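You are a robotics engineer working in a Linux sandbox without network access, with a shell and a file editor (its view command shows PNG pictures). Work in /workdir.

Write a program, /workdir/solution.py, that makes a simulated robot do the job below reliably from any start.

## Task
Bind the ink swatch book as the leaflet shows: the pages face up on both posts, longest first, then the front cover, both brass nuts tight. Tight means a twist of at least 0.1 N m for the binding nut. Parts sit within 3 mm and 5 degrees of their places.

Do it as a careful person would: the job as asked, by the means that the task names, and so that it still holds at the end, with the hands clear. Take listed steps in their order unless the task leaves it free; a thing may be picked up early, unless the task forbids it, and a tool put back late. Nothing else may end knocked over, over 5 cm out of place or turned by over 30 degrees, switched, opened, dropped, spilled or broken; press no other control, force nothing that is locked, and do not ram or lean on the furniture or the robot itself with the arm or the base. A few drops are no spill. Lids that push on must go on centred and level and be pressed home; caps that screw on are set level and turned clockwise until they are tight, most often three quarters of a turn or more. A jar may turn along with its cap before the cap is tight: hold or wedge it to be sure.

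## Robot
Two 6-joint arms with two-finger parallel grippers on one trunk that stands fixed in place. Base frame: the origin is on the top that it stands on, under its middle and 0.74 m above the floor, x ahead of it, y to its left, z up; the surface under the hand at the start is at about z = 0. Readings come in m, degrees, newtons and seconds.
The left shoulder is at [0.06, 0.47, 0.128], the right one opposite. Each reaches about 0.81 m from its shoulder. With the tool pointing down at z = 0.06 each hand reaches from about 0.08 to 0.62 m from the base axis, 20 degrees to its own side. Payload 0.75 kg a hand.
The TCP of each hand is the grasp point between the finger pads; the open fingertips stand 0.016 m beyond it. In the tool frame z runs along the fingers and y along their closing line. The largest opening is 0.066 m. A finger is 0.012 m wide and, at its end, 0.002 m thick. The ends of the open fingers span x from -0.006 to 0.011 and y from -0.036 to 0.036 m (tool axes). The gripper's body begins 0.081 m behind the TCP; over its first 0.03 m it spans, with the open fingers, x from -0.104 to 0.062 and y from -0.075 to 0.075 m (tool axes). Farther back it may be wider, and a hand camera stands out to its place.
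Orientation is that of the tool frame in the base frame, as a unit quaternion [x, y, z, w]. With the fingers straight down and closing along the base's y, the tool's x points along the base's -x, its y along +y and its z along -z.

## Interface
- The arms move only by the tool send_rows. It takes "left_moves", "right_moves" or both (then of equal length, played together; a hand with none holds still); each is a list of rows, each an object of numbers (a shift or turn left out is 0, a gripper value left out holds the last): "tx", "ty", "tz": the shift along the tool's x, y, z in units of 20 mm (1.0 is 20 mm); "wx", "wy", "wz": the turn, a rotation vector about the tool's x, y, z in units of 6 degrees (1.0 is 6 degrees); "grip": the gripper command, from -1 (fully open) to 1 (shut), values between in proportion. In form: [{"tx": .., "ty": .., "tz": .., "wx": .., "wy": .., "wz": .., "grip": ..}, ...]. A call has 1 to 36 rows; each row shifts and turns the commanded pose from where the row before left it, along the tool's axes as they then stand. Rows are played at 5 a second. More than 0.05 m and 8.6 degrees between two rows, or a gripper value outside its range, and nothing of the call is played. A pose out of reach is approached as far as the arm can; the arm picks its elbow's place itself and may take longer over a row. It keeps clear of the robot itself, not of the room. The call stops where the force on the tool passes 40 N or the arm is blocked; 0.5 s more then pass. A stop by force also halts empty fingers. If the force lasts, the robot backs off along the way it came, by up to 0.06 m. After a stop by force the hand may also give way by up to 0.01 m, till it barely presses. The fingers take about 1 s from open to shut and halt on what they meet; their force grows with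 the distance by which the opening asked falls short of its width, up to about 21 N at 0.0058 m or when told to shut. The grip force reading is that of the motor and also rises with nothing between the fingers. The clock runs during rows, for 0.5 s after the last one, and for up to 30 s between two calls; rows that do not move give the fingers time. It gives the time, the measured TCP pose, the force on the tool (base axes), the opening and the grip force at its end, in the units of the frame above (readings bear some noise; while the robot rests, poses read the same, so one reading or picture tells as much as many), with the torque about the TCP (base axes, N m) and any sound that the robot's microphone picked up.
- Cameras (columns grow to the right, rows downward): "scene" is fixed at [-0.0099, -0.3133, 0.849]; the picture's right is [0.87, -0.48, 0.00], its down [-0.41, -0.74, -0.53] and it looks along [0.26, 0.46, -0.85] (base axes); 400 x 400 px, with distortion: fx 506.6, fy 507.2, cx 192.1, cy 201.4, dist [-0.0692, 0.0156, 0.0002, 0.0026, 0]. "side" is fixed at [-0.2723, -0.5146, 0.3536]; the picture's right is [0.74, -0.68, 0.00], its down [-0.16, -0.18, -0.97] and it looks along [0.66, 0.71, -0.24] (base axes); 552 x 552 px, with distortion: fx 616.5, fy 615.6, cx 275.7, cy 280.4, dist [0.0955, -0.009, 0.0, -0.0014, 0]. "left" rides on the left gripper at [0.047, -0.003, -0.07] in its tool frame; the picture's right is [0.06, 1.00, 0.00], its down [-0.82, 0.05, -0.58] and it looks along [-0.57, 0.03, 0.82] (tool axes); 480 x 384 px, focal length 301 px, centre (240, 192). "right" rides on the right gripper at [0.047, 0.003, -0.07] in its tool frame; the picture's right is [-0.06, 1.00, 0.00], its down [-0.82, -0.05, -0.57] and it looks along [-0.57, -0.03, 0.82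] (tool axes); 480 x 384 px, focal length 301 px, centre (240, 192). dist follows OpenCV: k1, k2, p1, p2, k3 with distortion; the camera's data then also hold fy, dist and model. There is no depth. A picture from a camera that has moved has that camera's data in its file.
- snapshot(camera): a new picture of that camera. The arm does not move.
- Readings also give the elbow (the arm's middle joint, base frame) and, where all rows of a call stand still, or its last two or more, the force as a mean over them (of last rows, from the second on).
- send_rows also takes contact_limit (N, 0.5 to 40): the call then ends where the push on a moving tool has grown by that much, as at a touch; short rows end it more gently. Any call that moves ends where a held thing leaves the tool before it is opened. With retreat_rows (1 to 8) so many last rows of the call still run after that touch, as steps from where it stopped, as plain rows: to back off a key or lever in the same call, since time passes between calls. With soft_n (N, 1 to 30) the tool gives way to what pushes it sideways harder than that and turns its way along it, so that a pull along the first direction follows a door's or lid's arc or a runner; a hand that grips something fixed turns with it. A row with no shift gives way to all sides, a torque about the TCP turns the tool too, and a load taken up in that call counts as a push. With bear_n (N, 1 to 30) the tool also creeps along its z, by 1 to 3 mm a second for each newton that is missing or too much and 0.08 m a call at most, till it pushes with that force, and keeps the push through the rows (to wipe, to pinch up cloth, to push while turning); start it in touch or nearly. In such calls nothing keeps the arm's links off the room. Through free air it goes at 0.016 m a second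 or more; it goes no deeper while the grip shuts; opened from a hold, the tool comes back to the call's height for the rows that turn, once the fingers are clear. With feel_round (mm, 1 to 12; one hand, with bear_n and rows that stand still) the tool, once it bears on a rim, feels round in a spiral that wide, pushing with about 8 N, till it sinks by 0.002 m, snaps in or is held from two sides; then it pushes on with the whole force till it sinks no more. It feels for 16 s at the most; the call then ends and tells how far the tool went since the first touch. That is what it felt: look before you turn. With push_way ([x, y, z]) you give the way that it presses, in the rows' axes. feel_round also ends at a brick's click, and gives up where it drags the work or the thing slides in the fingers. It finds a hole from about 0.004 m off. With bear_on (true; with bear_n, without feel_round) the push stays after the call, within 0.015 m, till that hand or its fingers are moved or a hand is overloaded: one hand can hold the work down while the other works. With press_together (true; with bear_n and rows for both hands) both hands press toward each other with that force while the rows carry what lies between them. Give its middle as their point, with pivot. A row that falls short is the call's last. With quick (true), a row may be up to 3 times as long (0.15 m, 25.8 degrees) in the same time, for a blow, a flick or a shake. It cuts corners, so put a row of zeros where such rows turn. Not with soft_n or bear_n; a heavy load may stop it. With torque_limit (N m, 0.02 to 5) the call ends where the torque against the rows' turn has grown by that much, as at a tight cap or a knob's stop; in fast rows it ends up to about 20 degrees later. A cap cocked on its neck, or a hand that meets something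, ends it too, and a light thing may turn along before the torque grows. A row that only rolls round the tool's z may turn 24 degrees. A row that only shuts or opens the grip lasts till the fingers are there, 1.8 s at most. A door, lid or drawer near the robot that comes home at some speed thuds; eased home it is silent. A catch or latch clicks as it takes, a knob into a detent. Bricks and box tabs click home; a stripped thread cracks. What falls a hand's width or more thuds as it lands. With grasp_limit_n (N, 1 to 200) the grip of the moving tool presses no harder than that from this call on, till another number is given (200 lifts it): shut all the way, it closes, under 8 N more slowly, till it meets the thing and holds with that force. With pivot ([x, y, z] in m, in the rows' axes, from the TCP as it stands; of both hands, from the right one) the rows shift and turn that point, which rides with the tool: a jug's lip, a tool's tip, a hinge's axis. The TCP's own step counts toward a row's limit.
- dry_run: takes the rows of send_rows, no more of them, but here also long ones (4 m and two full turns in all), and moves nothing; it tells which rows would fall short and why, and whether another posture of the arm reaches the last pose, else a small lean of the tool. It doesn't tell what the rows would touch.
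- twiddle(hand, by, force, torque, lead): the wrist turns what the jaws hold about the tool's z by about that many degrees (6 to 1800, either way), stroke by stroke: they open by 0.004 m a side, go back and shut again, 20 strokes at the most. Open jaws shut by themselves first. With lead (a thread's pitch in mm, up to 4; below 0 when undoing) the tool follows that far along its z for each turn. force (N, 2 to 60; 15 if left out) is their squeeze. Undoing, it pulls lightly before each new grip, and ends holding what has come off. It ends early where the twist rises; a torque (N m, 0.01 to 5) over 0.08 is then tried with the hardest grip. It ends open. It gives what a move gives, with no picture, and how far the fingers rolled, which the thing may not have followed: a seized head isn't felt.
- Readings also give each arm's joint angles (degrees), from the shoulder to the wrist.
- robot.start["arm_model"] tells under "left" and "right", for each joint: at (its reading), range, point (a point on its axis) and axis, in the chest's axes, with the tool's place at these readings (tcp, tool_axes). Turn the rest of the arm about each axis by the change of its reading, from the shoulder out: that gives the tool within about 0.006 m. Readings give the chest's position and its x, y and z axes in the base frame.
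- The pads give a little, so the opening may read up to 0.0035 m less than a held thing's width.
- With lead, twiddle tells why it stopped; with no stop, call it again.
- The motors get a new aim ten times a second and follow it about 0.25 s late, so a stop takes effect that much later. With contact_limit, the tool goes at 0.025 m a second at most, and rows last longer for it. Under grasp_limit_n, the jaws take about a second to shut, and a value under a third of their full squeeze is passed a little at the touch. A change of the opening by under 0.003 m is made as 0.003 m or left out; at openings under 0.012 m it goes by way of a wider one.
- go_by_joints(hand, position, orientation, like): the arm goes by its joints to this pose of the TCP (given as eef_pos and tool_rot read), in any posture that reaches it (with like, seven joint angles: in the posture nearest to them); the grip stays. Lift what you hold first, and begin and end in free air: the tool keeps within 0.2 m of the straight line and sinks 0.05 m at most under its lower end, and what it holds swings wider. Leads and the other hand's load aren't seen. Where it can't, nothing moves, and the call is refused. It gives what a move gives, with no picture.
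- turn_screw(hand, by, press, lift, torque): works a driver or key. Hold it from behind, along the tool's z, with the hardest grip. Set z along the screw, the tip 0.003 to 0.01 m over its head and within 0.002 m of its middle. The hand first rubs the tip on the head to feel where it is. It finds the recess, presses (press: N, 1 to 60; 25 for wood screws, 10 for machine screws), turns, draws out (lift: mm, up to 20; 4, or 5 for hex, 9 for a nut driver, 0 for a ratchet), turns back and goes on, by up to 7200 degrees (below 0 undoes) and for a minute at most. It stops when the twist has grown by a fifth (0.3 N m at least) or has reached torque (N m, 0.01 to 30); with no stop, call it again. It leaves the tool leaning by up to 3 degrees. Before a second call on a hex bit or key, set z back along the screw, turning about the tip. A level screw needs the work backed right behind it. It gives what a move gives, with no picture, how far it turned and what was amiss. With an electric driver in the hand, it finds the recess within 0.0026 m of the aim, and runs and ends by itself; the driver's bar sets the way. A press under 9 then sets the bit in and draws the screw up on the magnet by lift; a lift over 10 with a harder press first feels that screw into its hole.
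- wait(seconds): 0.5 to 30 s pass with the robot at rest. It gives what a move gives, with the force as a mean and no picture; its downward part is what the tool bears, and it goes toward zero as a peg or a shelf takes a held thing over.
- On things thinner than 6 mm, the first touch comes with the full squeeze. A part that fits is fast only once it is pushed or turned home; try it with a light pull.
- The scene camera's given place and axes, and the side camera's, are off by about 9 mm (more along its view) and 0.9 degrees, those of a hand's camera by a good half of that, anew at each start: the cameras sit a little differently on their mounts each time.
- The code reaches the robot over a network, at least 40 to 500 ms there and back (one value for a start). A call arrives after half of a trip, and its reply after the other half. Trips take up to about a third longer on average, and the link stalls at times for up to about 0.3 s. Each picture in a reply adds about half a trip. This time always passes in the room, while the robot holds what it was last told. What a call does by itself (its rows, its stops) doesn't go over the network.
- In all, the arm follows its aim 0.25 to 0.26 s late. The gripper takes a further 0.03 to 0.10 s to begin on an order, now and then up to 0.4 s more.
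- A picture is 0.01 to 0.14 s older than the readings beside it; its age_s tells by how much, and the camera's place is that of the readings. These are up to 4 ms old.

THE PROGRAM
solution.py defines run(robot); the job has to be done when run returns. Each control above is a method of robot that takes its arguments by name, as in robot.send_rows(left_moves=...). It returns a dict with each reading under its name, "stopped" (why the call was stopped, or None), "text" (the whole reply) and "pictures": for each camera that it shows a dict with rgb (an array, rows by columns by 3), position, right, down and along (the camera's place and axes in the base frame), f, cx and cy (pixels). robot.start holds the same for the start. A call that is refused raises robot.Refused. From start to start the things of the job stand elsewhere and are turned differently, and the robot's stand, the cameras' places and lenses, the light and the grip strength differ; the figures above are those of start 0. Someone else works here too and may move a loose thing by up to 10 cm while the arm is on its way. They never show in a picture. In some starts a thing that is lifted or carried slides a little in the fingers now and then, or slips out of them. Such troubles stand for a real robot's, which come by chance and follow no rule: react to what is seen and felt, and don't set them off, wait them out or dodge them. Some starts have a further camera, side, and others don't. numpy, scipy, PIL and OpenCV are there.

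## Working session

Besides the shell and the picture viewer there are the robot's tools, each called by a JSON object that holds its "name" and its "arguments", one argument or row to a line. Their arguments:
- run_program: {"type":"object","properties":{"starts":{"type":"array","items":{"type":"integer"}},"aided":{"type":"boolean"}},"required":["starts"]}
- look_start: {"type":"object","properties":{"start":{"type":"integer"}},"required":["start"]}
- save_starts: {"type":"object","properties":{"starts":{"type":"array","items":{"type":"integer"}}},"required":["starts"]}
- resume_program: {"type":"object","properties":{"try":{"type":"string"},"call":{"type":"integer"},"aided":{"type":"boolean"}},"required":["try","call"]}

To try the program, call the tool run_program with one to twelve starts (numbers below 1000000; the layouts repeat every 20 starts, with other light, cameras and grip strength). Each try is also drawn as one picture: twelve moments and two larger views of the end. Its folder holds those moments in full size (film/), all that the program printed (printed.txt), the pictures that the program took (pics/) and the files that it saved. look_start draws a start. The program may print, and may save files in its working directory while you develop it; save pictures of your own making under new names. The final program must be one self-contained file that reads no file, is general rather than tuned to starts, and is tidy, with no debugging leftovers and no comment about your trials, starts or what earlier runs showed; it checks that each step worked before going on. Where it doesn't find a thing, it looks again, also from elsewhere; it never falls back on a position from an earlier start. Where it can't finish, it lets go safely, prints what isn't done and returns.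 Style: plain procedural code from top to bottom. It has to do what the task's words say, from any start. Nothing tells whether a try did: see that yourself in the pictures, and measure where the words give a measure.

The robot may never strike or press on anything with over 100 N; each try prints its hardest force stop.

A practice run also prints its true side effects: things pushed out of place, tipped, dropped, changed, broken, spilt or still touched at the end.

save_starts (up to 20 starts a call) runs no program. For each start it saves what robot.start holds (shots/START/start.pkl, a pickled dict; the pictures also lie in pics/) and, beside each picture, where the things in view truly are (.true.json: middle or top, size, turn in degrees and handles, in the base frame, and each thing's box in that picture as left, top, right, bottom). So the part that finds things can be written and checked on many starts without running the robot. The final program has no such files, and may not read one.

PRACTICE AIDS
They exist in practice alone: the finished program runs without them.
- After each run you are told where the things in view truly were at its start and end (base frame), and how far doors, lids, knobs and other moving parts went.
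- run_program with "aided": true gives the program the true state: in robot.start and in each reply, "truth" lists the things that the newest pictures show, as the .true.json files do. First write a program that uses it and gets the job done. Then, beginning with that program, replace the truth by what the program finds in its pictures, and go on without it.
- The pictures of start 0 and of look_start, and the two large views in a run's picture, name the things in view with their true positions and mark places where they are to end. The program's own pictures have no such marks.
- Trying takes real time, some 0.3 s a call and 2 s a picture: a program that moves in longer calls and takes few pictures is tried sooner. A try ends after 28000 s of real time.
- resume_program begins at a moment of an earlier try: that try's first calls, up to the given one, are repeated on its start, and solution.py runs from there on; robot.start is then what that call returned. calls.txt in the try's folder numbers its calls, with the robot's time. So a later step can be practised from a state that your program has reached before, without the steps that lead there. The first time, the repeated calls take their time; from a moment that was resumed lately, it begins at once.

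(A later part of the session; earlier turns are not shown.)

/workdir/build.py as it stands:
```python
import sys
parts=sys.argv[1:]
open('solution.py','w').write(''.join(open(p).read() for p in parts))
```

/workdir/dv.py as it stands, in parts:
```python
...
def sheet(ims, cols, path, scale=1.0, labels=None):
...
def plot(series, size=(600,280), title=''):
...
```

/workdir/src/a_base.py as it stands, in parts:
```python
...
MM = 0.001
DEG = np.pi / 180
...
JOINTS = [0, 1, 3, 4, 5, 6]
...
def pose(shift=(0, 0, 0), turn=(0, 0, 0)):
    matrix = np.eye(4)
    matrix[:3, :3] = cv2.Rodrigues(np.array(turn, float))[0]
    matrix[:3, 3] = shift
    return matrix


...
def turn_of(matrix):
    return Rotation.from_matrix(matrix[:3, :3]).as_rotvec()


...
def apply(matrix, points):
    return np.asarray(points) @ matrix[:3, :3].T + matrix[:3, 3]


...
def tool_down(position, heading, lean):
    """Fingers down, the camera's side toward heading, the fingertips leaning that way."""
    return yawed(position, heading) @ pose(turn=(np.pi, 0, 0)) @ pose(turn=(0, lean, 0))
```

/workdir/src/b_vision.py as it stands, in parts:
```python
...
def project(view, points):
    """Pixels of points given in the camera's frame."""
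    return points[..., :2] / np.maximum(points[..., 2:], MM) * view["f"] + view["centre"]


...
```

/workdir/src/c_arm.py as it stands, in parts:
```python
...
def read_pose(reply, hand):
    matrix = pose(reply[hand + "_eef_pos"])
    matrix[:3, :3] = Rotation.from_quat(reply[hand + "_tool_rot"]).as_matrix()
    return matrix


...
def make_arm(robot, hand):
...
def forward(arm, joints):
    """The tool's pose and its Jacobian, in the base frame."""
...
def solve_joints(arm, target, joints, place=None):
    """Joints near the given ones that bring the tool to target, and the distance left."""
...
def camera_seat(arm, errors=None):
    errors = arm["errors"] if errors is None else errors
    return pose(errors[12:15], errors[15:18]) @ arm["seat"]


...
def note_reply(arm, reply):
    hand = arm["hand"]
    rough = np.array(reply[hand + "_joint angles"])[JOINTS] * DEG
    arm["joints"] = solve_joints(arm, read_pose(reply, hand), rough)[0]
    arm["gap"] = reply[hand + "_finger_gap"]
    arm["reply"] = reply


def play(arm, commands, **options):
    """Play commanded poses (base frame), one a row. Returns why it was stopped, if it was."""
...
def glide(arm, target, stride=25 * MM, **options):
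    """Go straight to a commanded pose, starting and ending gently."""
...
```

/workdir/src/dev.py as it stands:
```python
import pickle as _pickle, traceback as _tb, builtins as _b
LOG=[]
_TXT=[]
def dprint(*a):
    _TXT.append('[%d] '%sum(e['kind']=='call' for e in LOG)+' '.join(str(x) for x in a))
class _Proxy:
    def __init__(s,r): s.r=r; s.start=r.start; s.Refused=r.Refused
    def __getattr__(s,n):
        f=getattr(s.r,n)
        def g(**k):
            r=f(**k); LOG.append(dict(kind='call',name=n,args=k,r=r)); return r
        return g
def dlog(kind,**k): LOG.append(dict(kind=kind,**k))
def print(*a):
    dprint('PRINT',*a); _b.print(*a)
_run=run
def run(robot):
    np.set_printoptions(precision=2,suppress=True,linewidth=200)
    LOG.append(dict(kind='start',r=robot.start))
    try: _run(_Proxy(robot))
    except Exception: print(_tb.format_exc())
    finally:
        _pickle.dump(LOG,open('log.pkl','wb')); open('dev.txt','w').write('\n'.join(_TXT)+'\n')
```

View /workdir/v/a.png

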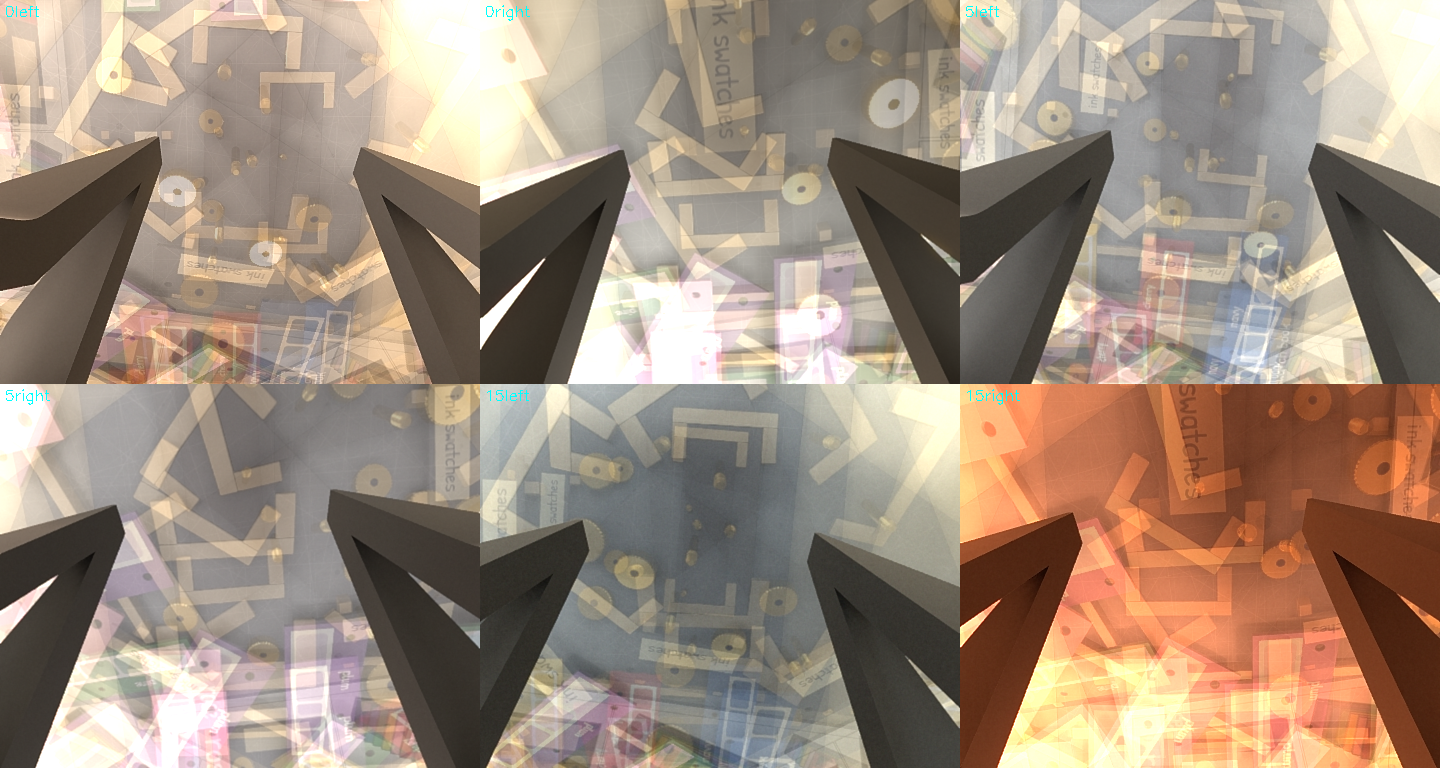

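```bash
cd /workdir && cat > c4.py <<'E'
exec(open('src/a_base.py').read()+open('src/b_vision.py').read()+open('src/c_arm.py').read())
from dv import *
np.set_printoptions(precision=2,suppress=True,linewidth=170)
# rough corners: (left upper, left lower, right upper, right lower), ends of top edge, ends of lower edge
R={(0,'left'):[(158,136),(161,163),(360,147),(353,174),(0,177),(85,383),(479,190),(419,383)],
(0,'right'):[(145,150),(150,176),(352,138),(347,166),(0,188),(85,383),(479,164),(429,383)],
(5,'left'):[(151,130),(153,157),(356,143),(349,170),(0,168),(73,383),(479,183),(415,383)],
(5,'right'):[(118,121),(124,149),(331,106),(327,134),(0,150),(45,383),(479,138),(423,383)],
(15,'left'):[(103,137),(108,166),(335,150),(328,178),(0,165),(12,383),(479,200),(403,383)],
(15,'right'):[(113,129),(120,159),(348,114),(343,145),(0,156),(30,383),(479,143),(443,383)]}
data=[]
for (s,h),c in R.items():
    L=pickle.load(open(f'runs/004_start{s}/log.pkl','rb'))
    ps=[e['r']['pictures'][h] for e in L if e['kind']=='call' and e['name']=='snapshot' and e['args']['camera']==h]
    arm=[e['arm'] for e in L if e['kind']=='arm' and e['arm']['hand']==h][0]
    g=np.log(np.mean([p['rgb'] for p in ps],axis=(0,3))+10).astype(np.float32)
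    c=np.array(c,float); pts={}
    for key,(a,b,l0,l1) in {('tip',-1):(0,1,4,-4),('tip',1):(2,3,4,-4),('top',-1):(0,4,10,90),('top',1):(2,6,10,90),('low',-1):(1,5,6,150),('low',1):(3,7,6,150)}.items():
        d=c[b]-c[a]; n=norm(d); d/=n; nn=np.array([-d[1],d[0]]); l1=l1 if l1>0 else n+l1; out=[]
        for t in np.linspace(l0,l1,20):
            o=np.arange(-4,4.01,.1); P=(c[a]+d*t+o[:,None]*nn).astype(np.float32)
            v=cv2.remap(g,P[None],None,cv2.INTER_CUBIC)[0]; k=abs(gaussian_filter1d(v,8,order=1)).argmax(); out.append(P[k])
        pts[key]=np.array(out)
    data.append(dict(name=(s,h),pts=pts,f=ps[0]['f'],c=np.array([ps[0]['cx'],ps[0]['cy']])-.5,seat=camera_seat(arm),gap=arm['gap']))
    print(s,h,arm['gap'],ps[0]['f'])
def lines(x):
    A=x[0:3];B=x[3:6];C=x[6:9];D=np.r_[x[9:11],-30];E=np.r_[x[11:13],-30]
    return {'tip':(A,B),'top':(C,D),'low':(B,E)}
def res(x,free):
    out=[]
    for k,d in enumerate(data):
        e=x[13+6*k:19+6*k]; seat=pose(e[:3]*MM,e[3:]*DEG)@d['seat']; v=dict(f=d['f'],centre=d['c'])
        for (nm,sd),P in d['pts'].items():
            a,b=[project(v,apply(inv(seat),(p*(1,sd,1)+(0,sd*33,0))*MM)) for p in lines(x)[nm]]
            t=(b-a)/norm(b-a); out.append(((P-a)@[-t[1],t[0]])/.5)
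        out.append(e/([1,1,1,.3,.3,.3])/free)
    out.append((x[:13]-x0[:13])/np.array([5,.3,5,5,.3,5,5,1,5,20,20,20,.3])); out.append((x[[6,8]]-x[[0,2]])/.05)
    return np.concatenate(out)
x0=np.r_[6,0,16,-6,0,16,6,0,16,15,15,-10,0,np.zeros(36)]
r=least_squares(res,x0,args=(1.,),loss='soft_l1'); x=r.x
print(lines(x)); print(x[13:].reshape(6,6)); print(np.sqrt(np.mean(r.fun**2))*.5)
E
python3 c4.py
```

```text
0 left 0.066 300.6
0 right 0.066 300.6
5 left 0.066 300.6
5 right 0.066 300.6
15 left 0.066 300.6
15 right 0.066 300.6
{'tip': (array([ 8.61, -0.11, 15.86]), array([-1.53, -0.05, 16.08])), 'top': (array([ 8.61,  0.23, 15.86]), array([ 16.31,  24.59, -30.  ])), 'low': (array([-1.53, -0.05, 16.08]), array([-10.64,   0.21, -30.  ]))}
[[-0.15  0.94 -0.84  2.16 -0.48  1.39]
 [ 0.17 -0.33 -0.61  0.95 -0.1   0.23]
 [-0.44  0.39  0.84  1.03  0.76  0.52]
 [-0.05 -0.71 -0.49 -1.32 -0.35 -0.39]
 [-0.02 -0.57  1.68 -1.24  3.32 -0.1 ]
 [ 0.14 -0.45  0.08 -0.35  0.   -0.07]]
1.3269789071307236
```

```bash
cd /workdir && cat >> c4.py <<'E'
f=r.fun; 
for k,d in enumerate(data):
    blk=f[k*126:k*126+120].reshape(6,20)*.5
    print(d['name']); 
    if k in(0,4):
        for key,b in zip(d['pts'],blk): print('  ',key,b[::2])
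E
python3 c4.py | tail -20
```

```text
 [ 0.14 -0.45  0.08 -0.35  0.   -0.07]]
1.3269789071307236
(0, 'left')
   ('tip', -1) [-0.19 -0.25  0.09  0.13  0.27  0.21  0.05  0.29  0.23  0.17]
   ('tip', 1) [-0.37 -0.05 -0.13 -0.2   0.12  0.14 -0.04 -0.01  0.01  0.13]
   ('top', -1) [ 0.4   0.09  0.09 -0.32  0.07  0.07 -0.14  0.15 -0.15  0.04]
   ('top', 1) [ 0.61  0.68  0.76  0.13  0.01 -0.02 -0.44 -0.47 -0.49 -0.52]
   ('low', -1) [-0.06 -0.24 -0.01 -0.29  0.03 -0.25 -0.13 -0.11 -0.29  0.03]
   ('low', 1) [ 0.79  0.15 -0.39 -1.03 -1.27 -0.01 -0.55  2.81  4.66  6.42]
(0, 'right')
(5, 'left')
(5, 'right')
(15, 'left')
   ('tip', -1) [ 0.02  0.06 -0.11  0.03 -0.43 -0.3  -0.56 -0.52 -0.68 -0.55]
   ('tip', 1) [-0.03 -0.02  0.09  0.09  0.1   0.2   0.11  0.22  0.12  0.33]
   ('top', -1) [ 1.13 -0.61 -2.56 -3.71 -4.16  0.88 -3.06  0.58 -5.96 -1.12]
   ('top', 1) [ 2.1  -2.1  -1.59 -0.99 -0.78 -0.28  0.23  1.03  1.34  1.84]
   ('low', -1) [ 1.97  1.82  1.68  1.33  1.08  0.83  0.59  0.54  0.09 -0.35]
   ('low', 1) [-0.8   0.    0.41  0.62 -0.38  0.43 -1.46  0.24 -5.65 -3.44]
(15, 'right')
```

```bash
cd /workdir && python3 - <<'E'
s=open('c4.py').read()
s=s.replace("o=np.arange(-4,4.01,.1)","o=np.arange(-4,4.01,.1) if key[0]=='tip' else np.arange(-1,1.001,.01)*(3+t/14)")
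s=s.replace("k=abs(gaussian_filter1d(v,8,order=1)).argmax()","sg={'tip':-key[1]*-1,'top':-key[1],'low':key[1]}[key[0]]; k=(sg*gaussian_filter1d(v,.8/(o[1]-o[0]),order=1)).argmax()")
open('c4.py','w').write(s)
E
python3 c4.py | tail -28
```

```text
15 left 0.066 300.6
15 right 0.066 300.6
{'tip': (array([ 8.59, -0.13, 15.62]), array([-1.11, -0.43, 14.93])), 'top': (array([ 8.59,  0.58, 15.62]), array([ 17.98,  19.72, -30.  ])), 'low': (array([-1.11, -0.43, 14.93]), array([-16.2 ,   3.42, -30.  ]))}
[[-0.21  0.12 -0.67  0.18  0.04  0.14]
 [ 0.3  -0.58 -0.65  0.38 -0.07  0.03]
 [-0.39 -0.02  0.65 -0.01  0.05 -0.14]
 [-0.05 -0.17 -0.45 -0.03 -0.07  0.45]
 [-0.25 -0.1   1.12 -0.14  0.36  0.09]
 [ 0.27 -0.29 -0.01  0.03 -0.26  0.11]]
0.7939473706292149
(0, 'left')
   ('tip', -1) [-0.13 -0.22  0.09  0.1   0.21  0.12 -0.08  0.13  0.04 -0.05]
   ('tip', 1) [-0.26  0.04 -0.06 -0.16  0.14  0.14 -0.06 -0.06 -0.06  0.03]
   ('top', -1) [ 0.26 -0.09 -0.02 -0.36  0.01  0.08 -0.19  0.09 -0.12  0.06]
   ('top', 1) [-0.16  0.08  0.29 -0.13 -0.13  0.03 -0.28 -0.15 -0.07  0.04]
   ('low', -1) [ 0.06 -0.13  0.08 -0.16  0.09 -0.16 -0.06 -0.03 -0.21  0.1 ]
   ('low', 1) [ 0.23  0.07  0.19  0.06 -0.1   0.29  0.11  0.04  0.14 -0.16]
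(0, 'right')
(5, 'left')
(5, 'right')
(15, 'left')
   ('tip', -1) [ 0.16  0.24  0.13  0.31 -0.1   0.08 -0.14 -0.05 -0.17  0.02]
   ('tip', 1) [ 0.03 -0.01  0.06  0.03 -0.    0.06 -0.07 -0.   -0.13  0.03]
   ('top', -1) [-2.6  -4.15 -5.8  -7.58 -8.94  0.74  0.72  0.6   0.62  0.44]
   ('top', 1) [ 4.38 -0.32 -0.27 -0.06 -0.3  -0.24 -0.24  0.13  0.02  0.02]
   ('low', -1) [ 0.26  0.31  0.29  0.06  0.05 -0.03 -0.14 -0.1  -0.36 -0.48]
   ('low', 1) [-0.12  0.02 -0.03 -0.04  0.07  0.07  0.09  0.13  0.07  0.14]
(15, 'right')
```

```bash
cd /workdir
cat > c5.py <<'E'
exec(open('src/a_base.py').read()+open('src/b_vision.py').read()+open('src/c_arm.py').read())
from dv import *
np.set_printoptions(precision=2,suppress=True,linewidth=170)
class Rb: pass
for s in (0,5,15):
  L=pickle.load(open(f'runs/004_start{s}/log.pkl','rb')); rb=Rb(); rb.start=L[0]['r']
  for h in ('left','right'):
    arm=make_arm(rb,h); rows=[]; last=None
    if s==0:
        t,J=forward(arm,arm['zero']); print('j5 axis pt in tool',apply(inv(t),arm['points'][5])*1e3,t[:3,:3].T@arm['axes'][5], 'wrist',apply(inv(t),arm['points'][4])*1e3)
    for e in L:
        if e['kind']=='call' and e['name']=='send_rows' and h+'_moves' in e['args']:
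            q0=arm['joints']; aims=[]
            for r in e['args'][h+'_moves']:
                arm['command']=arm['command']@pose(np.array([r['tx'],r['ty'],r['tz']])*.02,np.array([r['wx'],r['wy'],r['wz']])*6*DEG)
                aims.append(solve_joints(arm,arm['command'],aims[-1] if aims else q0)[0])
            note_reply(arm,e['r']); q=arm['joints']
            if len(aims)>2: last=(aims[-1]-aims[-3]); tot=q-q0; q1=q
            elif last is not None:
                rows.append(np.r_[(aims[-1]-q)/DEG,np.sign(last)*(abs(last)>.7*DEG)*(np.sign(last)==np.sign(tot)),forward(arm,q)[1][2],(q-q1)/DEG])
    rows=np.array(rows); out=[]
    for j in range(6):
        m=rows[:,6+j]!=0; A=np.c_[rows[m,6+j],rows[m,12+j],np.ones(m.sum())] if j in(1,2,4) else np.c_[rows[m,6+j],np.ones(m.sum())]
        x=np.linalg.lstsq(A,rows[m,j],rcond=None)[0]; out.append('j%d %s r%.2f'%(j,x,np.std(A@x-rows[m,j])))
    print(s,h,' | '.join(out)); print('    creep',abs(rows[:,18:]).max(0))
E
python3 c5.py
```

```text
j5 axis pt in tool [ -0.08  -0.01 -95.03] [-0.  0. -1.] wrist [  -0.12   -0.06 -199.75]
0 left j0 [ 0.34 -0.09] r0.10 | j1 [ 0.53 -0.16 -0.08] r0.19 | j2 [ 0.47 -1.27 -0.54] r0.28 | j3 [ 0.12 -0.09] r0.31 | j4 [ 0.12 -1.26  0.05] r0.13 | j5 [ 0.17 -0.04] r0.35
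    creep [0.11 0.19 0.19 0.23 0.21 0.21]
j5 axis pt in tool [  0.06   0.02 -94.92] [0. 0. 1.] wrist [  -0.07   -0.04 -199.75]
0 right j0 [ 0.34 -0.03] r0.03 | j1 [0.66 3.61 1.4 ] r0.33 | j2 [0.16 2.06 1.01] r0.62 | j3 [0.1  0.15] r0.36 | j4 [ 0.13 -5.23 -0.51] r0.47 | j5 [ 0.14 -0.15] r0.24
    creep [0.05 0.17 0.34 0.15 0.37 0.34]
5 left j0 [0.26 0.03] r0.07 | j1 [0.61 3.06 1.41] r0.24 | j2 [ 0.35 -2.87 -1.02] r0.30 | j3 [0.15 0.23] r0.23 | j4 [0.01 3.1  0.17] r0.16 | j5 [ 0.29 -0.07] r0.33
    creep [0.2  0.12 0.19 0.31 0.25 0.45]
5 right j0 [ 0.25 -0.07] r0.12 | j1 [0.73 3.62 1.19] r0.27 | j2 [ 0.56 -1.85 -0.55] r0.37 | j3 [0.28 1.07] r0.24 | j4 [ 0.11 -0.78  0.18] r0.16 | j5 [ 0.32 -0.19] r0.29
    creep [0.08 0.32 0.77 0.25 0.44 0.14]
15 left j0 [0.28 0.1 ] r0.17 | j1 [0.64 1.53 0.64] r0.09 | j2 [ 0.4  -0.27 -0.22] r0.21 | j3 [ 0.17 -0.02] r0.23 | j4 [ 0.1   0.41 -0.03] r0.15 | j5 [0.34 0.2 ] r0.26
    creep [0.05 0.33 0.62 0.38 0.28 0.59]
15 right j0 [0.35 0.01] r0.06 | j1 [0.7  2.61 0.9 ] r0.16 | j2 [ 0.43 -1.73 -0.44] r0.13 | j3 [0.34 0.22] r0.12 | j4 [ 0.1  -0.86 -0.18] r0.21 | j5 [ 0.41 -0.05] r0.20
    creep [0.09 0.18 0.32 0.2  0.5  0.22]
```

```bash
cd /workdir && cat > exp_step.py <<'E'
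def run(robot):
    L=make_arm(robot,'left')
    glide(L,tool_down((0.27,0.12,0.12),-90*DEG,25*DEG)); play(L,[L['command']]*3)
    aim=solve_joints(L,L['command'],L['joints'])[0]
    def go(tag,aims):
        play(L,[forward(L,a)[0] for a in aims]); dlog('s',tag=tag,aim=aims[-1],q=L['joints'],f=L['reply']['left_ft_force'])
    for n,s in ((24,.07),(44,-.07),(20,.14)):
        for k in range(n):
            aim=aim+s*DEG; go('A',[aim])
    rng=np.random.default_rng(0); base=aim.copy()
    D=np.array([.35,.6,.45,.15,.12,.35])*DEG
    for k in range(14):
        aim=base+rng.uniform(-.7,.7,6)*DEG
        go('C',[aim+D*a*(-1)**i for i,a in enumerate([2.5,2.5,2.2,2.2,1.9,1.9,1.6,1.6,1.4,1.4,1.2,1.2,1,1,0])])
    for k in range(14):
        aim=base+rng.uniform(-.7,.7,6)*DEG
        go('D',[aim-1.6*DEG,aim-1.6*DEG,aim-1.2*DEG,aim-.8*DEG,aim-.4*DEG,aim]); go('E',[aim]*2)
E
python3 build.py src/a_base.py src/b_vision.py src/c_arm.py exp_step.py src/dev.py
```

```text
(no output)
```

{"name": "run_program", "arguments": {
  "starts": [0,5]
}}

```text
start 0: the program ran to its end; ended at 184 s after 132 calls; force stops 0; side effects: none; picture: runs/005_start0/film.png
truly, at the start (base frame, m): purple swatch page middle [0.318, -0.085, 0.017], turned -88.0 degrees; blue swatch page middle [0.22, 0.345, 0.017], turned -93.0 degrees; green swatch page middle [0.416, -0.085, 0.017], turned -89.0 degrees; yellow swatch page middle [0.416, 0.345, 0.017], turned -87.0 degrees; pink swatch page middle [0.22, -0.085, 0.017], turned -92.0 degrees; red swatch page middle [0.318, 0.345, 0.017], turned -91.0 degrees; front cover middle [0.418, 0.13, 0.017], turned -90.0 degrees; binding nut middle [0.343, 0.175, 0.012], turned 90.0 degrees; binding nut middle [0.343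, 0.085, 0.012], turned 90.0 degrees; grey project board middle [0.318, 0.13, 0.008], turned -90.0 degrees; back cover middle [0.258, 0.13, 0.023], turned -90.0 degrees; swatch book leaflet middle [0.584, 0.146, 0.133], turned -90.0 degrees
truly, at the end (base frame, m): purple swatch page middle [0.318, -0.085, 0.017], turned -88.0 degrees; blue swatch page middle [0.22, 0.345, 0.017], turned -93.0 degrees; green swatch page middle [0.416, -0.085, 0.017], turned -89.0 degrees; yellow swatch page middle [0.416, 0.345, 0.017], turned -87.0 degrees; pink swatch page middle [0.22, -0.085, 0.017], turned -92.0 degrees; red swatch page middle [0.318, 0.345, 0.017], turned -91.0 degrees; front cover middle [0.418, 0.13, 0.017], turned -90.0 degrees; binding nut middle [0.343, 0.175, 0.012], turned 90.0 degrees; binding nut middle [0.343, 0.085, 0.012], turned 90.0 degrees; back cover middle [0.258, 0.13, 0.023], turned -90.0 degrees; grey project board middle [0.318, 0.13, 0.008], turned -90.0 degrees; swatch book leaflet middle [0.584, 0.146, 0.133], turned -90.0 degrees

start 5: the program ran to its end; ended at 177 s after 132 calls; force stops 0; side effects: none; picture: runs/005_start5/film.png
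truly, at the start (base frame, m): purple swatch page middle [0.318, -0.185, 0.017], turned -88.0 degrees; blue swatch page middle [0.22, 0.245, 0.017], turned -93.0 degrees; green swatch page middle [0.416, -0.185, 0.017], turned -89.0 degrees; yellow swatch page middle [0.416, 0.245, 0.017], turned -87.0 degrees; pink swatch page middle [0.22, -0.185, 0.017], turned -92.0 degrees; red swatch page middle [0.318, 0.245, 0.017], turned -91.0 degrees; front cover middle [0.418, 0.03, 0.017], turned -90.0 degrees; binding nut middle [0.343, 0.075, 0.012], turned 90.0 degrees; binding nut middle [0.356, 0.01, 0.012], turned 154.0 degrees; grey project board middle [0.318, 0.03, 0.008], turned -90.0 degrees; back cover middle [0.258, 0.03, 0.023], turned -90.0 degrees; swatch book leaflet middle [0.586, 0.03, 0.133], turned -90.0 degrees
truly, at the end (base frame, m): purple swatch page middle [0.318, -0.185, 0.017], turned -88.0 degrees; blue swatch page middle [0.22, 0.245, 0.017], turned -93.0 degrees; green swatch page middle [0.416, -0.185, 0.017], turned -89.0 degrees; yellow swatch page middle [0.416, 0.245, 0.017], turned -87.0 degrees; pink swatch page middle [0.22, -0.185, 0.017], turned -92.0 degrees; red swatch page middle [0.318, 0.245, 0.017], turned -91.0 degrees; front cover middle [0.418, 0.03, 0.017], turned -90.0 degrees; binding nut middle [0.343, 0.075, 0.012], turned 90.0 degrees; binding nut middle [0.356, 0.01, 0.012], turned 154.0 degrees; back cover middle [0.258, 0.03, 0.023], turned -90.0 degrees; grey project board middle [0.318, 0.03, 0.008], turned -90.0 degrees; swatch book leaflet middle [0.586, 0.03, 0.133], turned -90.0 degrees
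```

```bash
cd /workdir && cat > c6.py <<'E'
from dv import *
np.set_printoptions(precision=2,suppress=True,linewidth=170)
ims=[]
for s in (0,5):
    L=[e for e in pickle.load(open(f'runs/005_start{s}/log.pkl','rb')) if e['kind']=='s']
    g=lambda t,k:np.degrees([e[k] for e in L if e['tag']==t])
    a,q=g('A','aim'),g('A','q')
    for j in range(6): ims.append(plot([np.c_[a[:,j],q[:,j]]-a[0,j]],(400,240),f's{s} j{j}'))
    for t in 'CDE':
        l=g(t,'aim')-g(t,'q'); print(s,t,'mean',l.mean(0),'std',l.std(0))
sheet(ims,3,'v/a.png')
E
python3 c6.py
```

```text
0 C mean [ 0.14  0.14 -0.27  0.23  0.32  0.35] std [0.12 0.08 0.17 0.17 0.14 0.2 ]
0 D mean [ 0.52  0.8  -0.01  0.15  0.5   0.67] std [0.12 0.13 0.16 0.14 0.19 0.2 ]
0 E mean [ 0.46  0.75 -0.05  0.18  0.43  0.54] std [0.1  0.13 0.17 0.14 0.18 0.19]
5 C mean [ 0.07  0.29 -0.25  0.08  0.26  0.15] std [0.07 0.12 0.13 0.16 0.16 0.17]
5 D mean [0.38 0.84 0.06 0.1  0.35 0.53] std [0.12 0.12 0.17 0.17 0.17 0.22]
5 E mean [0.36 0.82 0.01 0.05 0.34 0.52] std [0.1  0.12 0.15 0.11 0.18 0.16]
```

View /workdir/v/a.png

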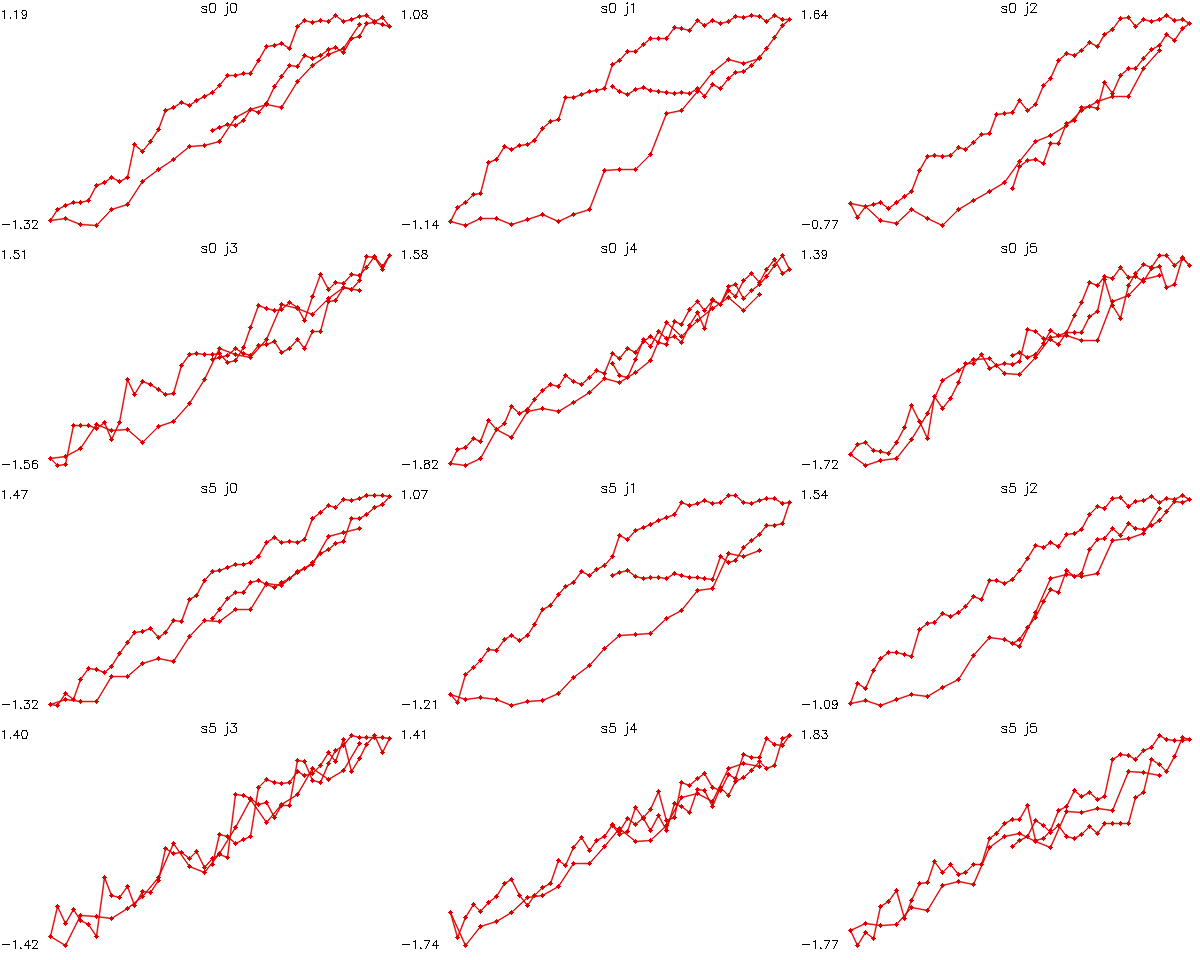

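```bash
cd /workdir && cat > c7.py <<'E'
exec(open('src/a_base.py').read()+open('src/b_vision.py').read()+open('src/c_arm.py').read())
from dv import *
np.set_printoptions(precision=3,suppress=True,linewidth=170)
LL=pickle.load(open(f'runs/005_start5/log.pkl','rb'))
L=[e for e in LL if e['kind']=='s']; C=[e['r'] for e in LL if e['kind']=='call'][2:]
print({k:v for k,v in C[3].items() if k.startswith('left') or k in('clock','stopped')})
ja=np.array([c['left_joint angles'] for c in C]); q=np.degrees([e['q'] for e in L]); a=np.degrees([e['aim'] for e in L])
print('std ik-read',(q-ja[:,JOINTS]).std(0),(q-ja[:,JOINTS]).mean(0)); 
print(np.c_[a[26:50,3:]-a[26,3:],ja[26:50,4:]-ja[26,4:],q[26:50,3:]-ja[26,4:]])
print(np.array([c['right_eef_pos']+c['right_tool_rot'] for c in C[:40:4]]))
P=pickle.load(open('runs/004_start0/log.pkl','rb')); p=[e for e in P if e['kind']=='call' and e['name']=='snapshot'][0]['r']['pictures']['left']; print({k:v for k,v in p.items() if k!='rgb'})
E
python3 c7.py
```

```text
{'stopped': None, 'clock': 9.0, 'left_eef_pos': [0.2671, 0.1202, 0.1174], 'left_tool_rot': [0.692, -0.69, 0.146, 0.154], 'left_ft_force': [1.9, -0.7, -0.2], 'left_torque': [-0.06, -0.06, -0.01], 'left_finger_gap': 0.066, 'left_gripper_force': 0.0, 'left_joint angles': [51.9, 1.5, 0.0, 113.6, 21.1, 47.5, 130.0], 'left_elbow': [0.1021, 0.4169, 0.426], "left joints allow a turn about the tool's z of": [300.0, -40.0]}
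std ik-read [0.044 0.039 0.055 0.068 0.066 0.091] [-0.051 -0.005  0.009 -0.001  0.022 -0.044]
[[ 0.     0.     0.     0.     0.     0.    -0.033 -0.066 -0.072]
 [-0.07  -0.07  -0.07   0.    -0.4   -0.1   -0.035 -0.353  0.012]
 [-0.14  -0.14  -0.14   0.    -0.3   -0.1    0.003 -0.349 -0.196]
 [-0.21  -0.21  -0.21  -0.1   -0.4   -0.2   -0.138 -0.304 -0.255]
 [-0.28  -0.28  -0.28  -0.3   -0.7   -0.2   -0.203 -0.661 -0.402]
 [-0.35  -0.35  -0.35  -0.3   -0.7   -0.3   -0.386 -0.604 -0.335]
 [-0.42  -0.42  -0.42  -0.6   -0.8   -0.3   -0.631 -0.845 -0.322]
 [-0.49  -0.49  -0.49  -0.6   -0.7   -0.4   -0.613 -0.799 -0.406]
 [-0.56  -0.56  -0.56  -0.4   -0.6   -0.9   -0.358 -0.585 -1.034]
 [-0.63  -0.63  -0.63  -0.4   -0.6   -1.    -0.338 -0.67  -1.1  ]
 [-0.7   -0.7   -0.7   -0.9   -0.8   -1.    -0.945 -0.77  -0.976]
 [-0.77  -0.77  -0.77  -1.    -0.8   -1.    -0.95  -0.729 -1.036]
 [-0.84  -0.84  -0.84  -1.    -1.2   -1.    -1.109 -1.257 -0.944]
 [-0.91  -0.91  -0.91  -0.9   -1.3   -1.2   -0.909 -1.293 -1.204]
 [-0.98  -0.98  -0.98  -0.9   -0.9   -1.3   -0.931 -0.853 -1.286]
 [-1.05  -1.05  -1.05  -0.8   -1.1   -1.7   -0.845 -1.13  -1.619]
 [-1.12  -1.12  -1.12  -0.8   -1.3   -1.7   -0.807 -1.252 -1.766]
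 [-1.19  -1.19  -1.19  -0.8   -1.3   -1.7   -0.795 -1.351 -1.794]
 [-1.26  -1.26  -1.26  -1.6   -1.3   -1.3   -1.649 -1.269 -1.191]
 [-1.33  -1.33  -1.33  -1.7   -1.5   -1.3   -1.607 -1.459 -1.437]
 [-1.4   -1.4   -1.4   -1.7   -1.4   -1.4   -1.656 -1.361 -1.44 ]
 [-1.47  -1.47  -1.47  -1.7   -1.6   -1.5   -1.771 -1.531 -1.511]
 [-1.54  -1.54  -1.54  -1.7   -1.6   -1.5   -1.566 -1.592 -1.673]
 [-1.61  -1.61  -1.61  -1.7   -1.7   -1.8   -1.661 -1.747 -1.768]]
[[ 0.413 -0.355  0.213 -0.002  1.    -0.003 -0.009]
 [ 0.413 -0.355  0.213 -0.002  1.    -0.003 -0.009]
 [ 0.413 -0.355  0.213 -0.002  1.    -0.003 -0.009]
 [ 0.413 -0.355  0.213 -0.002  1.    -0.003 -0.008]
 [ 0.413 -0.355  0.213 -0.002  1.    -0.003 -0.008]
 [ 0.413 -0.355  0.213 -0.002  1.    -0.003 -0.008]
 [ 0.413 -0.355  0.213 -0.002  1.    -0.003 -0.008]
 [ 0.413 -0.355  0.213 -0.002  1.    -0.003 -0.008]
 [ 0.413 -0.355  0.213 -0.002  1.    -0.003 -0.008]
 [ 0.413 -0.355  0.213 -0.002  1.    -0.003 -0.008]]
{'position': array([0.305, 0.113, 0.323]), 'right': array([-0.998, -0.051,  0.029]), 'down': array([-0.048,  0.995,  0.092]), 'along': array([-0.034,  0.091, -0.995]), 'f': 300.6, 'cx': 240.0, 'cy': 192.0, 'age_s': 0.033}
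```

```bash
cd /workdir && cat > exp_step.py <<'E'
def run(robot):
    L=make_arm(robot,'left')
    glide(L,tool_down((0.27,0.12,0.14),-90*DEG,25*DEG)); play(L,[L['command']]*3)
    def log(tag): dlog('s',tag=tag,cmd=L['command'],q=L['joints'],T=read_pose(L['reply'],'left'),f=L['reply']['left_ft_force'],t=L['reply']['clock'])
    for k in range(20): play(L,[L['command']]); log('still1')
    for k in range(6): note_reply(L,robot.wait(seconds=1)); log('wait')
    for k in range(12): play(L,[L['command']]*5); log('still5')
    for tag,opt in (('down',{}),('downcl',dict(contact_limit=20))):
        glide(L,tool_down((0.27,0.12,0.16),-90*DEG,25*DEG)); glide(L,tool_down((0.27,0.12,0.14),-90*DEG,25*DEG))
        for k in range(20): play(L,[pose((0,0,-.002))@L['command']],**opt); log(tag)
    for k in range(10):
        glide(L,tool_down((0.27,0.12,0.14),-90*DEG,25*DEG)); glide(L,tool_down((0.27,0.12,0.10),-90*DEG,25*DEG),stride=.005); log('repeat')
    for k in range(10):
        T=tool_down((0.27,0.12,0.10-.002*k),-90*DEG,25*DEG)
        r=robot.go_by_joints(hand='left',position=T[:3,3].tolist(),orientation=Rotation.from_matrix(T[:3,:3]).as_quat().tolist()); note_reply(L,r); L['command']=T; log('joints')
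    dprint(r['text'])
E
python3 build.py src/a_base.py src/b_vision.py src/c_arm.py exp_step.py src/dev.py
cat > c6.py <<'E'
exec(open('src/a_base.py').read())
from dv import *
import sys
np.set_printoptions(precision=2,suppress=True,linewidth=200)
L=[e for e in pickle.load(open(sys.argv[1]+'/log.pkl','rb')) if e['kind']=='s']
for t in dict.fromkeys(e['tag'] for e in L):
    E=[e for e in L if e['tag']==t]; d=np.array([e['T'][:3,3]-e['cmd'][:3,3] for e in E])*1e3; r=np.array([turn_of(e['T']@inv(e['cmd'])) for e in E])/DEG
    print(t,'mean',d.mean(0),'std',d.std(0),'step std',np.diff(d,axis=0).std(0),'rot std',r.std(0),'force std',np.std([e['f'] for e in E],axis=0))
    print('   ',d[:,0].round(1),'\n   ',d[:,1].round(1),'\n   ',d[:,2].round(1))
E
```

```text
(no output)
```

{"name": "run_program", "arguments": {
  "starts": [0]
}}

```text
start 0: the program ran to its end; ended at 142 s after 114 calls; force stops 0; side effects: none; picture: runs/006_start0/film.png
truly, at the start (base frame, m): purple swatch page middle [0.318, -0.085, 0.017], turned -88.0 degrees; blue swatch page middle [0.22, 0.345, 0.017], turned -93.0 degrees; green swatch page middle [0.416, -0.085, 0.017], turned -89.0 degrees; yellow swatch page middle [0.416, 0.345, 0.017], turned -87.0 degrees; pink swatch page middle [0.22, -0.085, 0.017], turned -92.0 degrees; red swatch page middle [0.318, 0.345, 0.017], turned -91.0 degrees; front cover middle [0.418, 0.13, 0.017], turned -90.0 degrees; binding nut middle [0.343, 0.175, 0.012], turned 90.0 degrees; binding nut middle [0.343, 0.085, 0.012], turned 90.0 degrees; grey project board middle [0.318, 0.13, 0.008], turned -90.0 degrees; back cover middle [0.258, 0.13, 0.023], turned -90.0 degrees; swatch book leaflet middle [0.584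, 0.146, 0.133], turned -90.0 degrees
truly, at the end (base frame, m): purple swatch page middle [0.318, -0.085, 0.017], turned -88.0 degrees; blue swatch page middle [0.22, 0.345, 0.017], turned -93.0 degrees; green swatch page middle [0.416, -0.085, 0.017], turned -89.0 degrees; yellow swatch page middle [0.416, 0.345, 0.017], turned -87.0 degrees; pink swatch page middle [0.22, -0.085, 0.017], turned -92.0 degrees; red swatch page middle [0.318, 0.345, 0.017], turned -91.0 degrees; front cover middle [0.418, 0.13, 0.017], turned -90.0 degrees; binding nut middle [0.343, 0.175, 0.012], turned 90.0 degrees; binding nut middle [0.343, 0.085, 0.012], turned 90.0 degrees; back cover middle [0.258, 0.13, 0.023], turned -90.0 degrees; grey project board middle [0.318, 0.13, 0.008], turned -90.0 degrees; swatch book leaflet middle [0.584, 0.146, 0.133], turned -90.0 degrees
```

```bash
cd /workdir && python3 c6.py runs/006_start0; cat runs/006_start0/dev.txt | cut -c1-300 | head
```

```text
still1 mean [ 1.68  0.01 -1.32] std [0.47 0.1  0.09] step std [0.05 0.05 0.08] rot std [0.01 0.01 0.06] force std [0.73 0.63 0.52]
    [2.5 2.4 2.3 2.2 2.1 2.  1.9 1.9 1.8 1.7 1.7 1.6 1.4 1.3 1.3 1.2 1.2 1.1 1.  1. ] 
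    [-0.2 -0.2 -0.1 -0.1 -0.1  0.   0.   0.   0.   0.1  0.1  0.1  0.   0.   0.1  0.1  0.1  0.1  0.1  0.1] 
    [-1.4 -1.4 -1.5 -1.5 -1.3 -1.3 -1.3 -1.3 -1.2 -1.2 -1.2 -1.2 -1.4 -1.4 -1.4 -1.3 -1.3 -1.3 -1.3 -1.3]
wait mean [ 0.65  0.28 -0.98] std [0.14 0.04 0.13] step std [0.07 0.04 0.04] rot std [0. 0. 0.] force std [0.63 0.47 0.44]
    [0.9 0.7 0.7 0.6 0.5 0.5] 
    [0.2 0.3 0.3 0.3 0.3 0.3] 
    [-1.2 -1.1 -1.  -0.9 -0.9 -0.8]
still5 mean [ 0.22  0.33 -0.32] std [0.11 0.04 0.27] step std [0.04 0.04 0.09] rot std [0.03 0.04 0.03] force std [0.66 0.32 0.42]
    [0.4 0.4 0.3 0.3 0.3 0.2 0.2 0.2 0.1 0.1 0.1 0.1] 
    [0.3 0.3 0.3 0.3 0.4 0.4 0.4 0.3 0.3 0.3 0.3 0.3] 
    [-0.8 -0.7 -0.6 -0.6 -0.3 -0.3 -0.2 -0.2 -0.1 -0.1  0.   0. ]
down mean [ 1.56 -1.48  6.34] std [0.29 0.5  0.32] step std [0.25 0.22 0.37] rot std [0.04 0.06 0.04] force std [0.59 0.58 0.39]
    [1.  1.3 0.7 1.4 1.5 1.5 1.7 1.7 1.7 1.9 2.  1.7 1.6 1.5 1.6 1.7 1.7 1.6 1.7 1.8] 
    [-0.5 -0.9 -0.6 -0.9 -1.1 -1.3 -1.3 -1.5 -1.4 -1.6 -1.8 -1.7 -1.6 -1.3 -1.7 -1.6 -2.  -2.  -2.3 -2.4] 
    [6.1 6.  6.1 5.9 6.  7.  6.6 5.8 6.1 6.2 6.4 6.2 6.3 6.4 6.7 6.8 6.6 6.8 6.3 6.5]
downcl mean [ 1.65 -1.87  6.86] std [0.26 0.46 0.57] step std [0.27 0.29 0.38] rot std [0.05 0.05 0.06] force std [0.37 0.45 0.51]
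    [1.4 1.5 1.4 1.7 1.8 2.  1.2 1.3 1.4 1.5 1.6 1.7 1.6 1.7 1.6 1.6 2.1 2.3 1.8 1.8] 
    [-1.3 -1.5 -1.7 -1.8 -2.  -2.2 -1.3 -1.1 -1.4 -1.5 -1.6 -1.7 -2.  -1.9 -2.  -2.1 -2.6 -2.8 -2.4 -2.5] 
    [7.  7.3 6.4 6.6 6.9 6.  5.9 6.3 6.3 6.4 6.4 6.7 6.7 7.  7.1 7.5 7.5 7.6 8.  7.5]
repeat mean [ 1.39 -2.42  8.43] std [0.27 0.37 0.7 ] step std [0.39 0.58 0.86] rot std [0.04 0.05 0.08] force std [0.25 0.52 0.48]
    [1.4 1.5 1.8 1.4 1.4 1.5 1.1 1.3 1.7 0.8] 
    [-2.2 -2.4 -3.2 -2.2 -2.7 -2.7 -2.1 -2.3 -2.6 -1.8] 
    [8.1 7.3 7.8 7.7 9.3 7.9 9.  9.  9.2 9. ]
joints mean [-1.61  0.28 -2.45] std [0.26 0.31 0.26] step std [0.41 0.43 0.35] rot std [0.04 0.08 0.02] force std [0.29 0.57 0.55]
    [-1.6 -1.6 -1.3 -2.1 -1.8 -1.7 -1.4 -1.5 -1.2 -1.9] 
    [ 0.2  0.2  0.2  0.9  0.6  0.3  0.   0.2 -0.3  0.5] 
    [-2.7 -2.6 -2.6 -2.5 -2.6 -2.3 -2.  -2.8 -2.4 -2. ]
[114] clock: 142.4
left_eef_pos: [0.2681, 0.1205, 0.08]
left_tool_rot: [-0.69, 0.692, -0.147, -0.153]
left_ft_force: [0.2, -1.0, 1.5]
left_torque: [0.05, 0.12, 0.02]
left_finger_gap: 0.066
left_gripper_force: 0.2
left_joint angles: [51.8, 5.0, 0.0, 117.3, 23.8, 40.8, 125.7]
left_elbow: [0.1131, 0.403, 0.4221]
right_eef_pos: [0.3351, -0.1072, 0.2116]
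```

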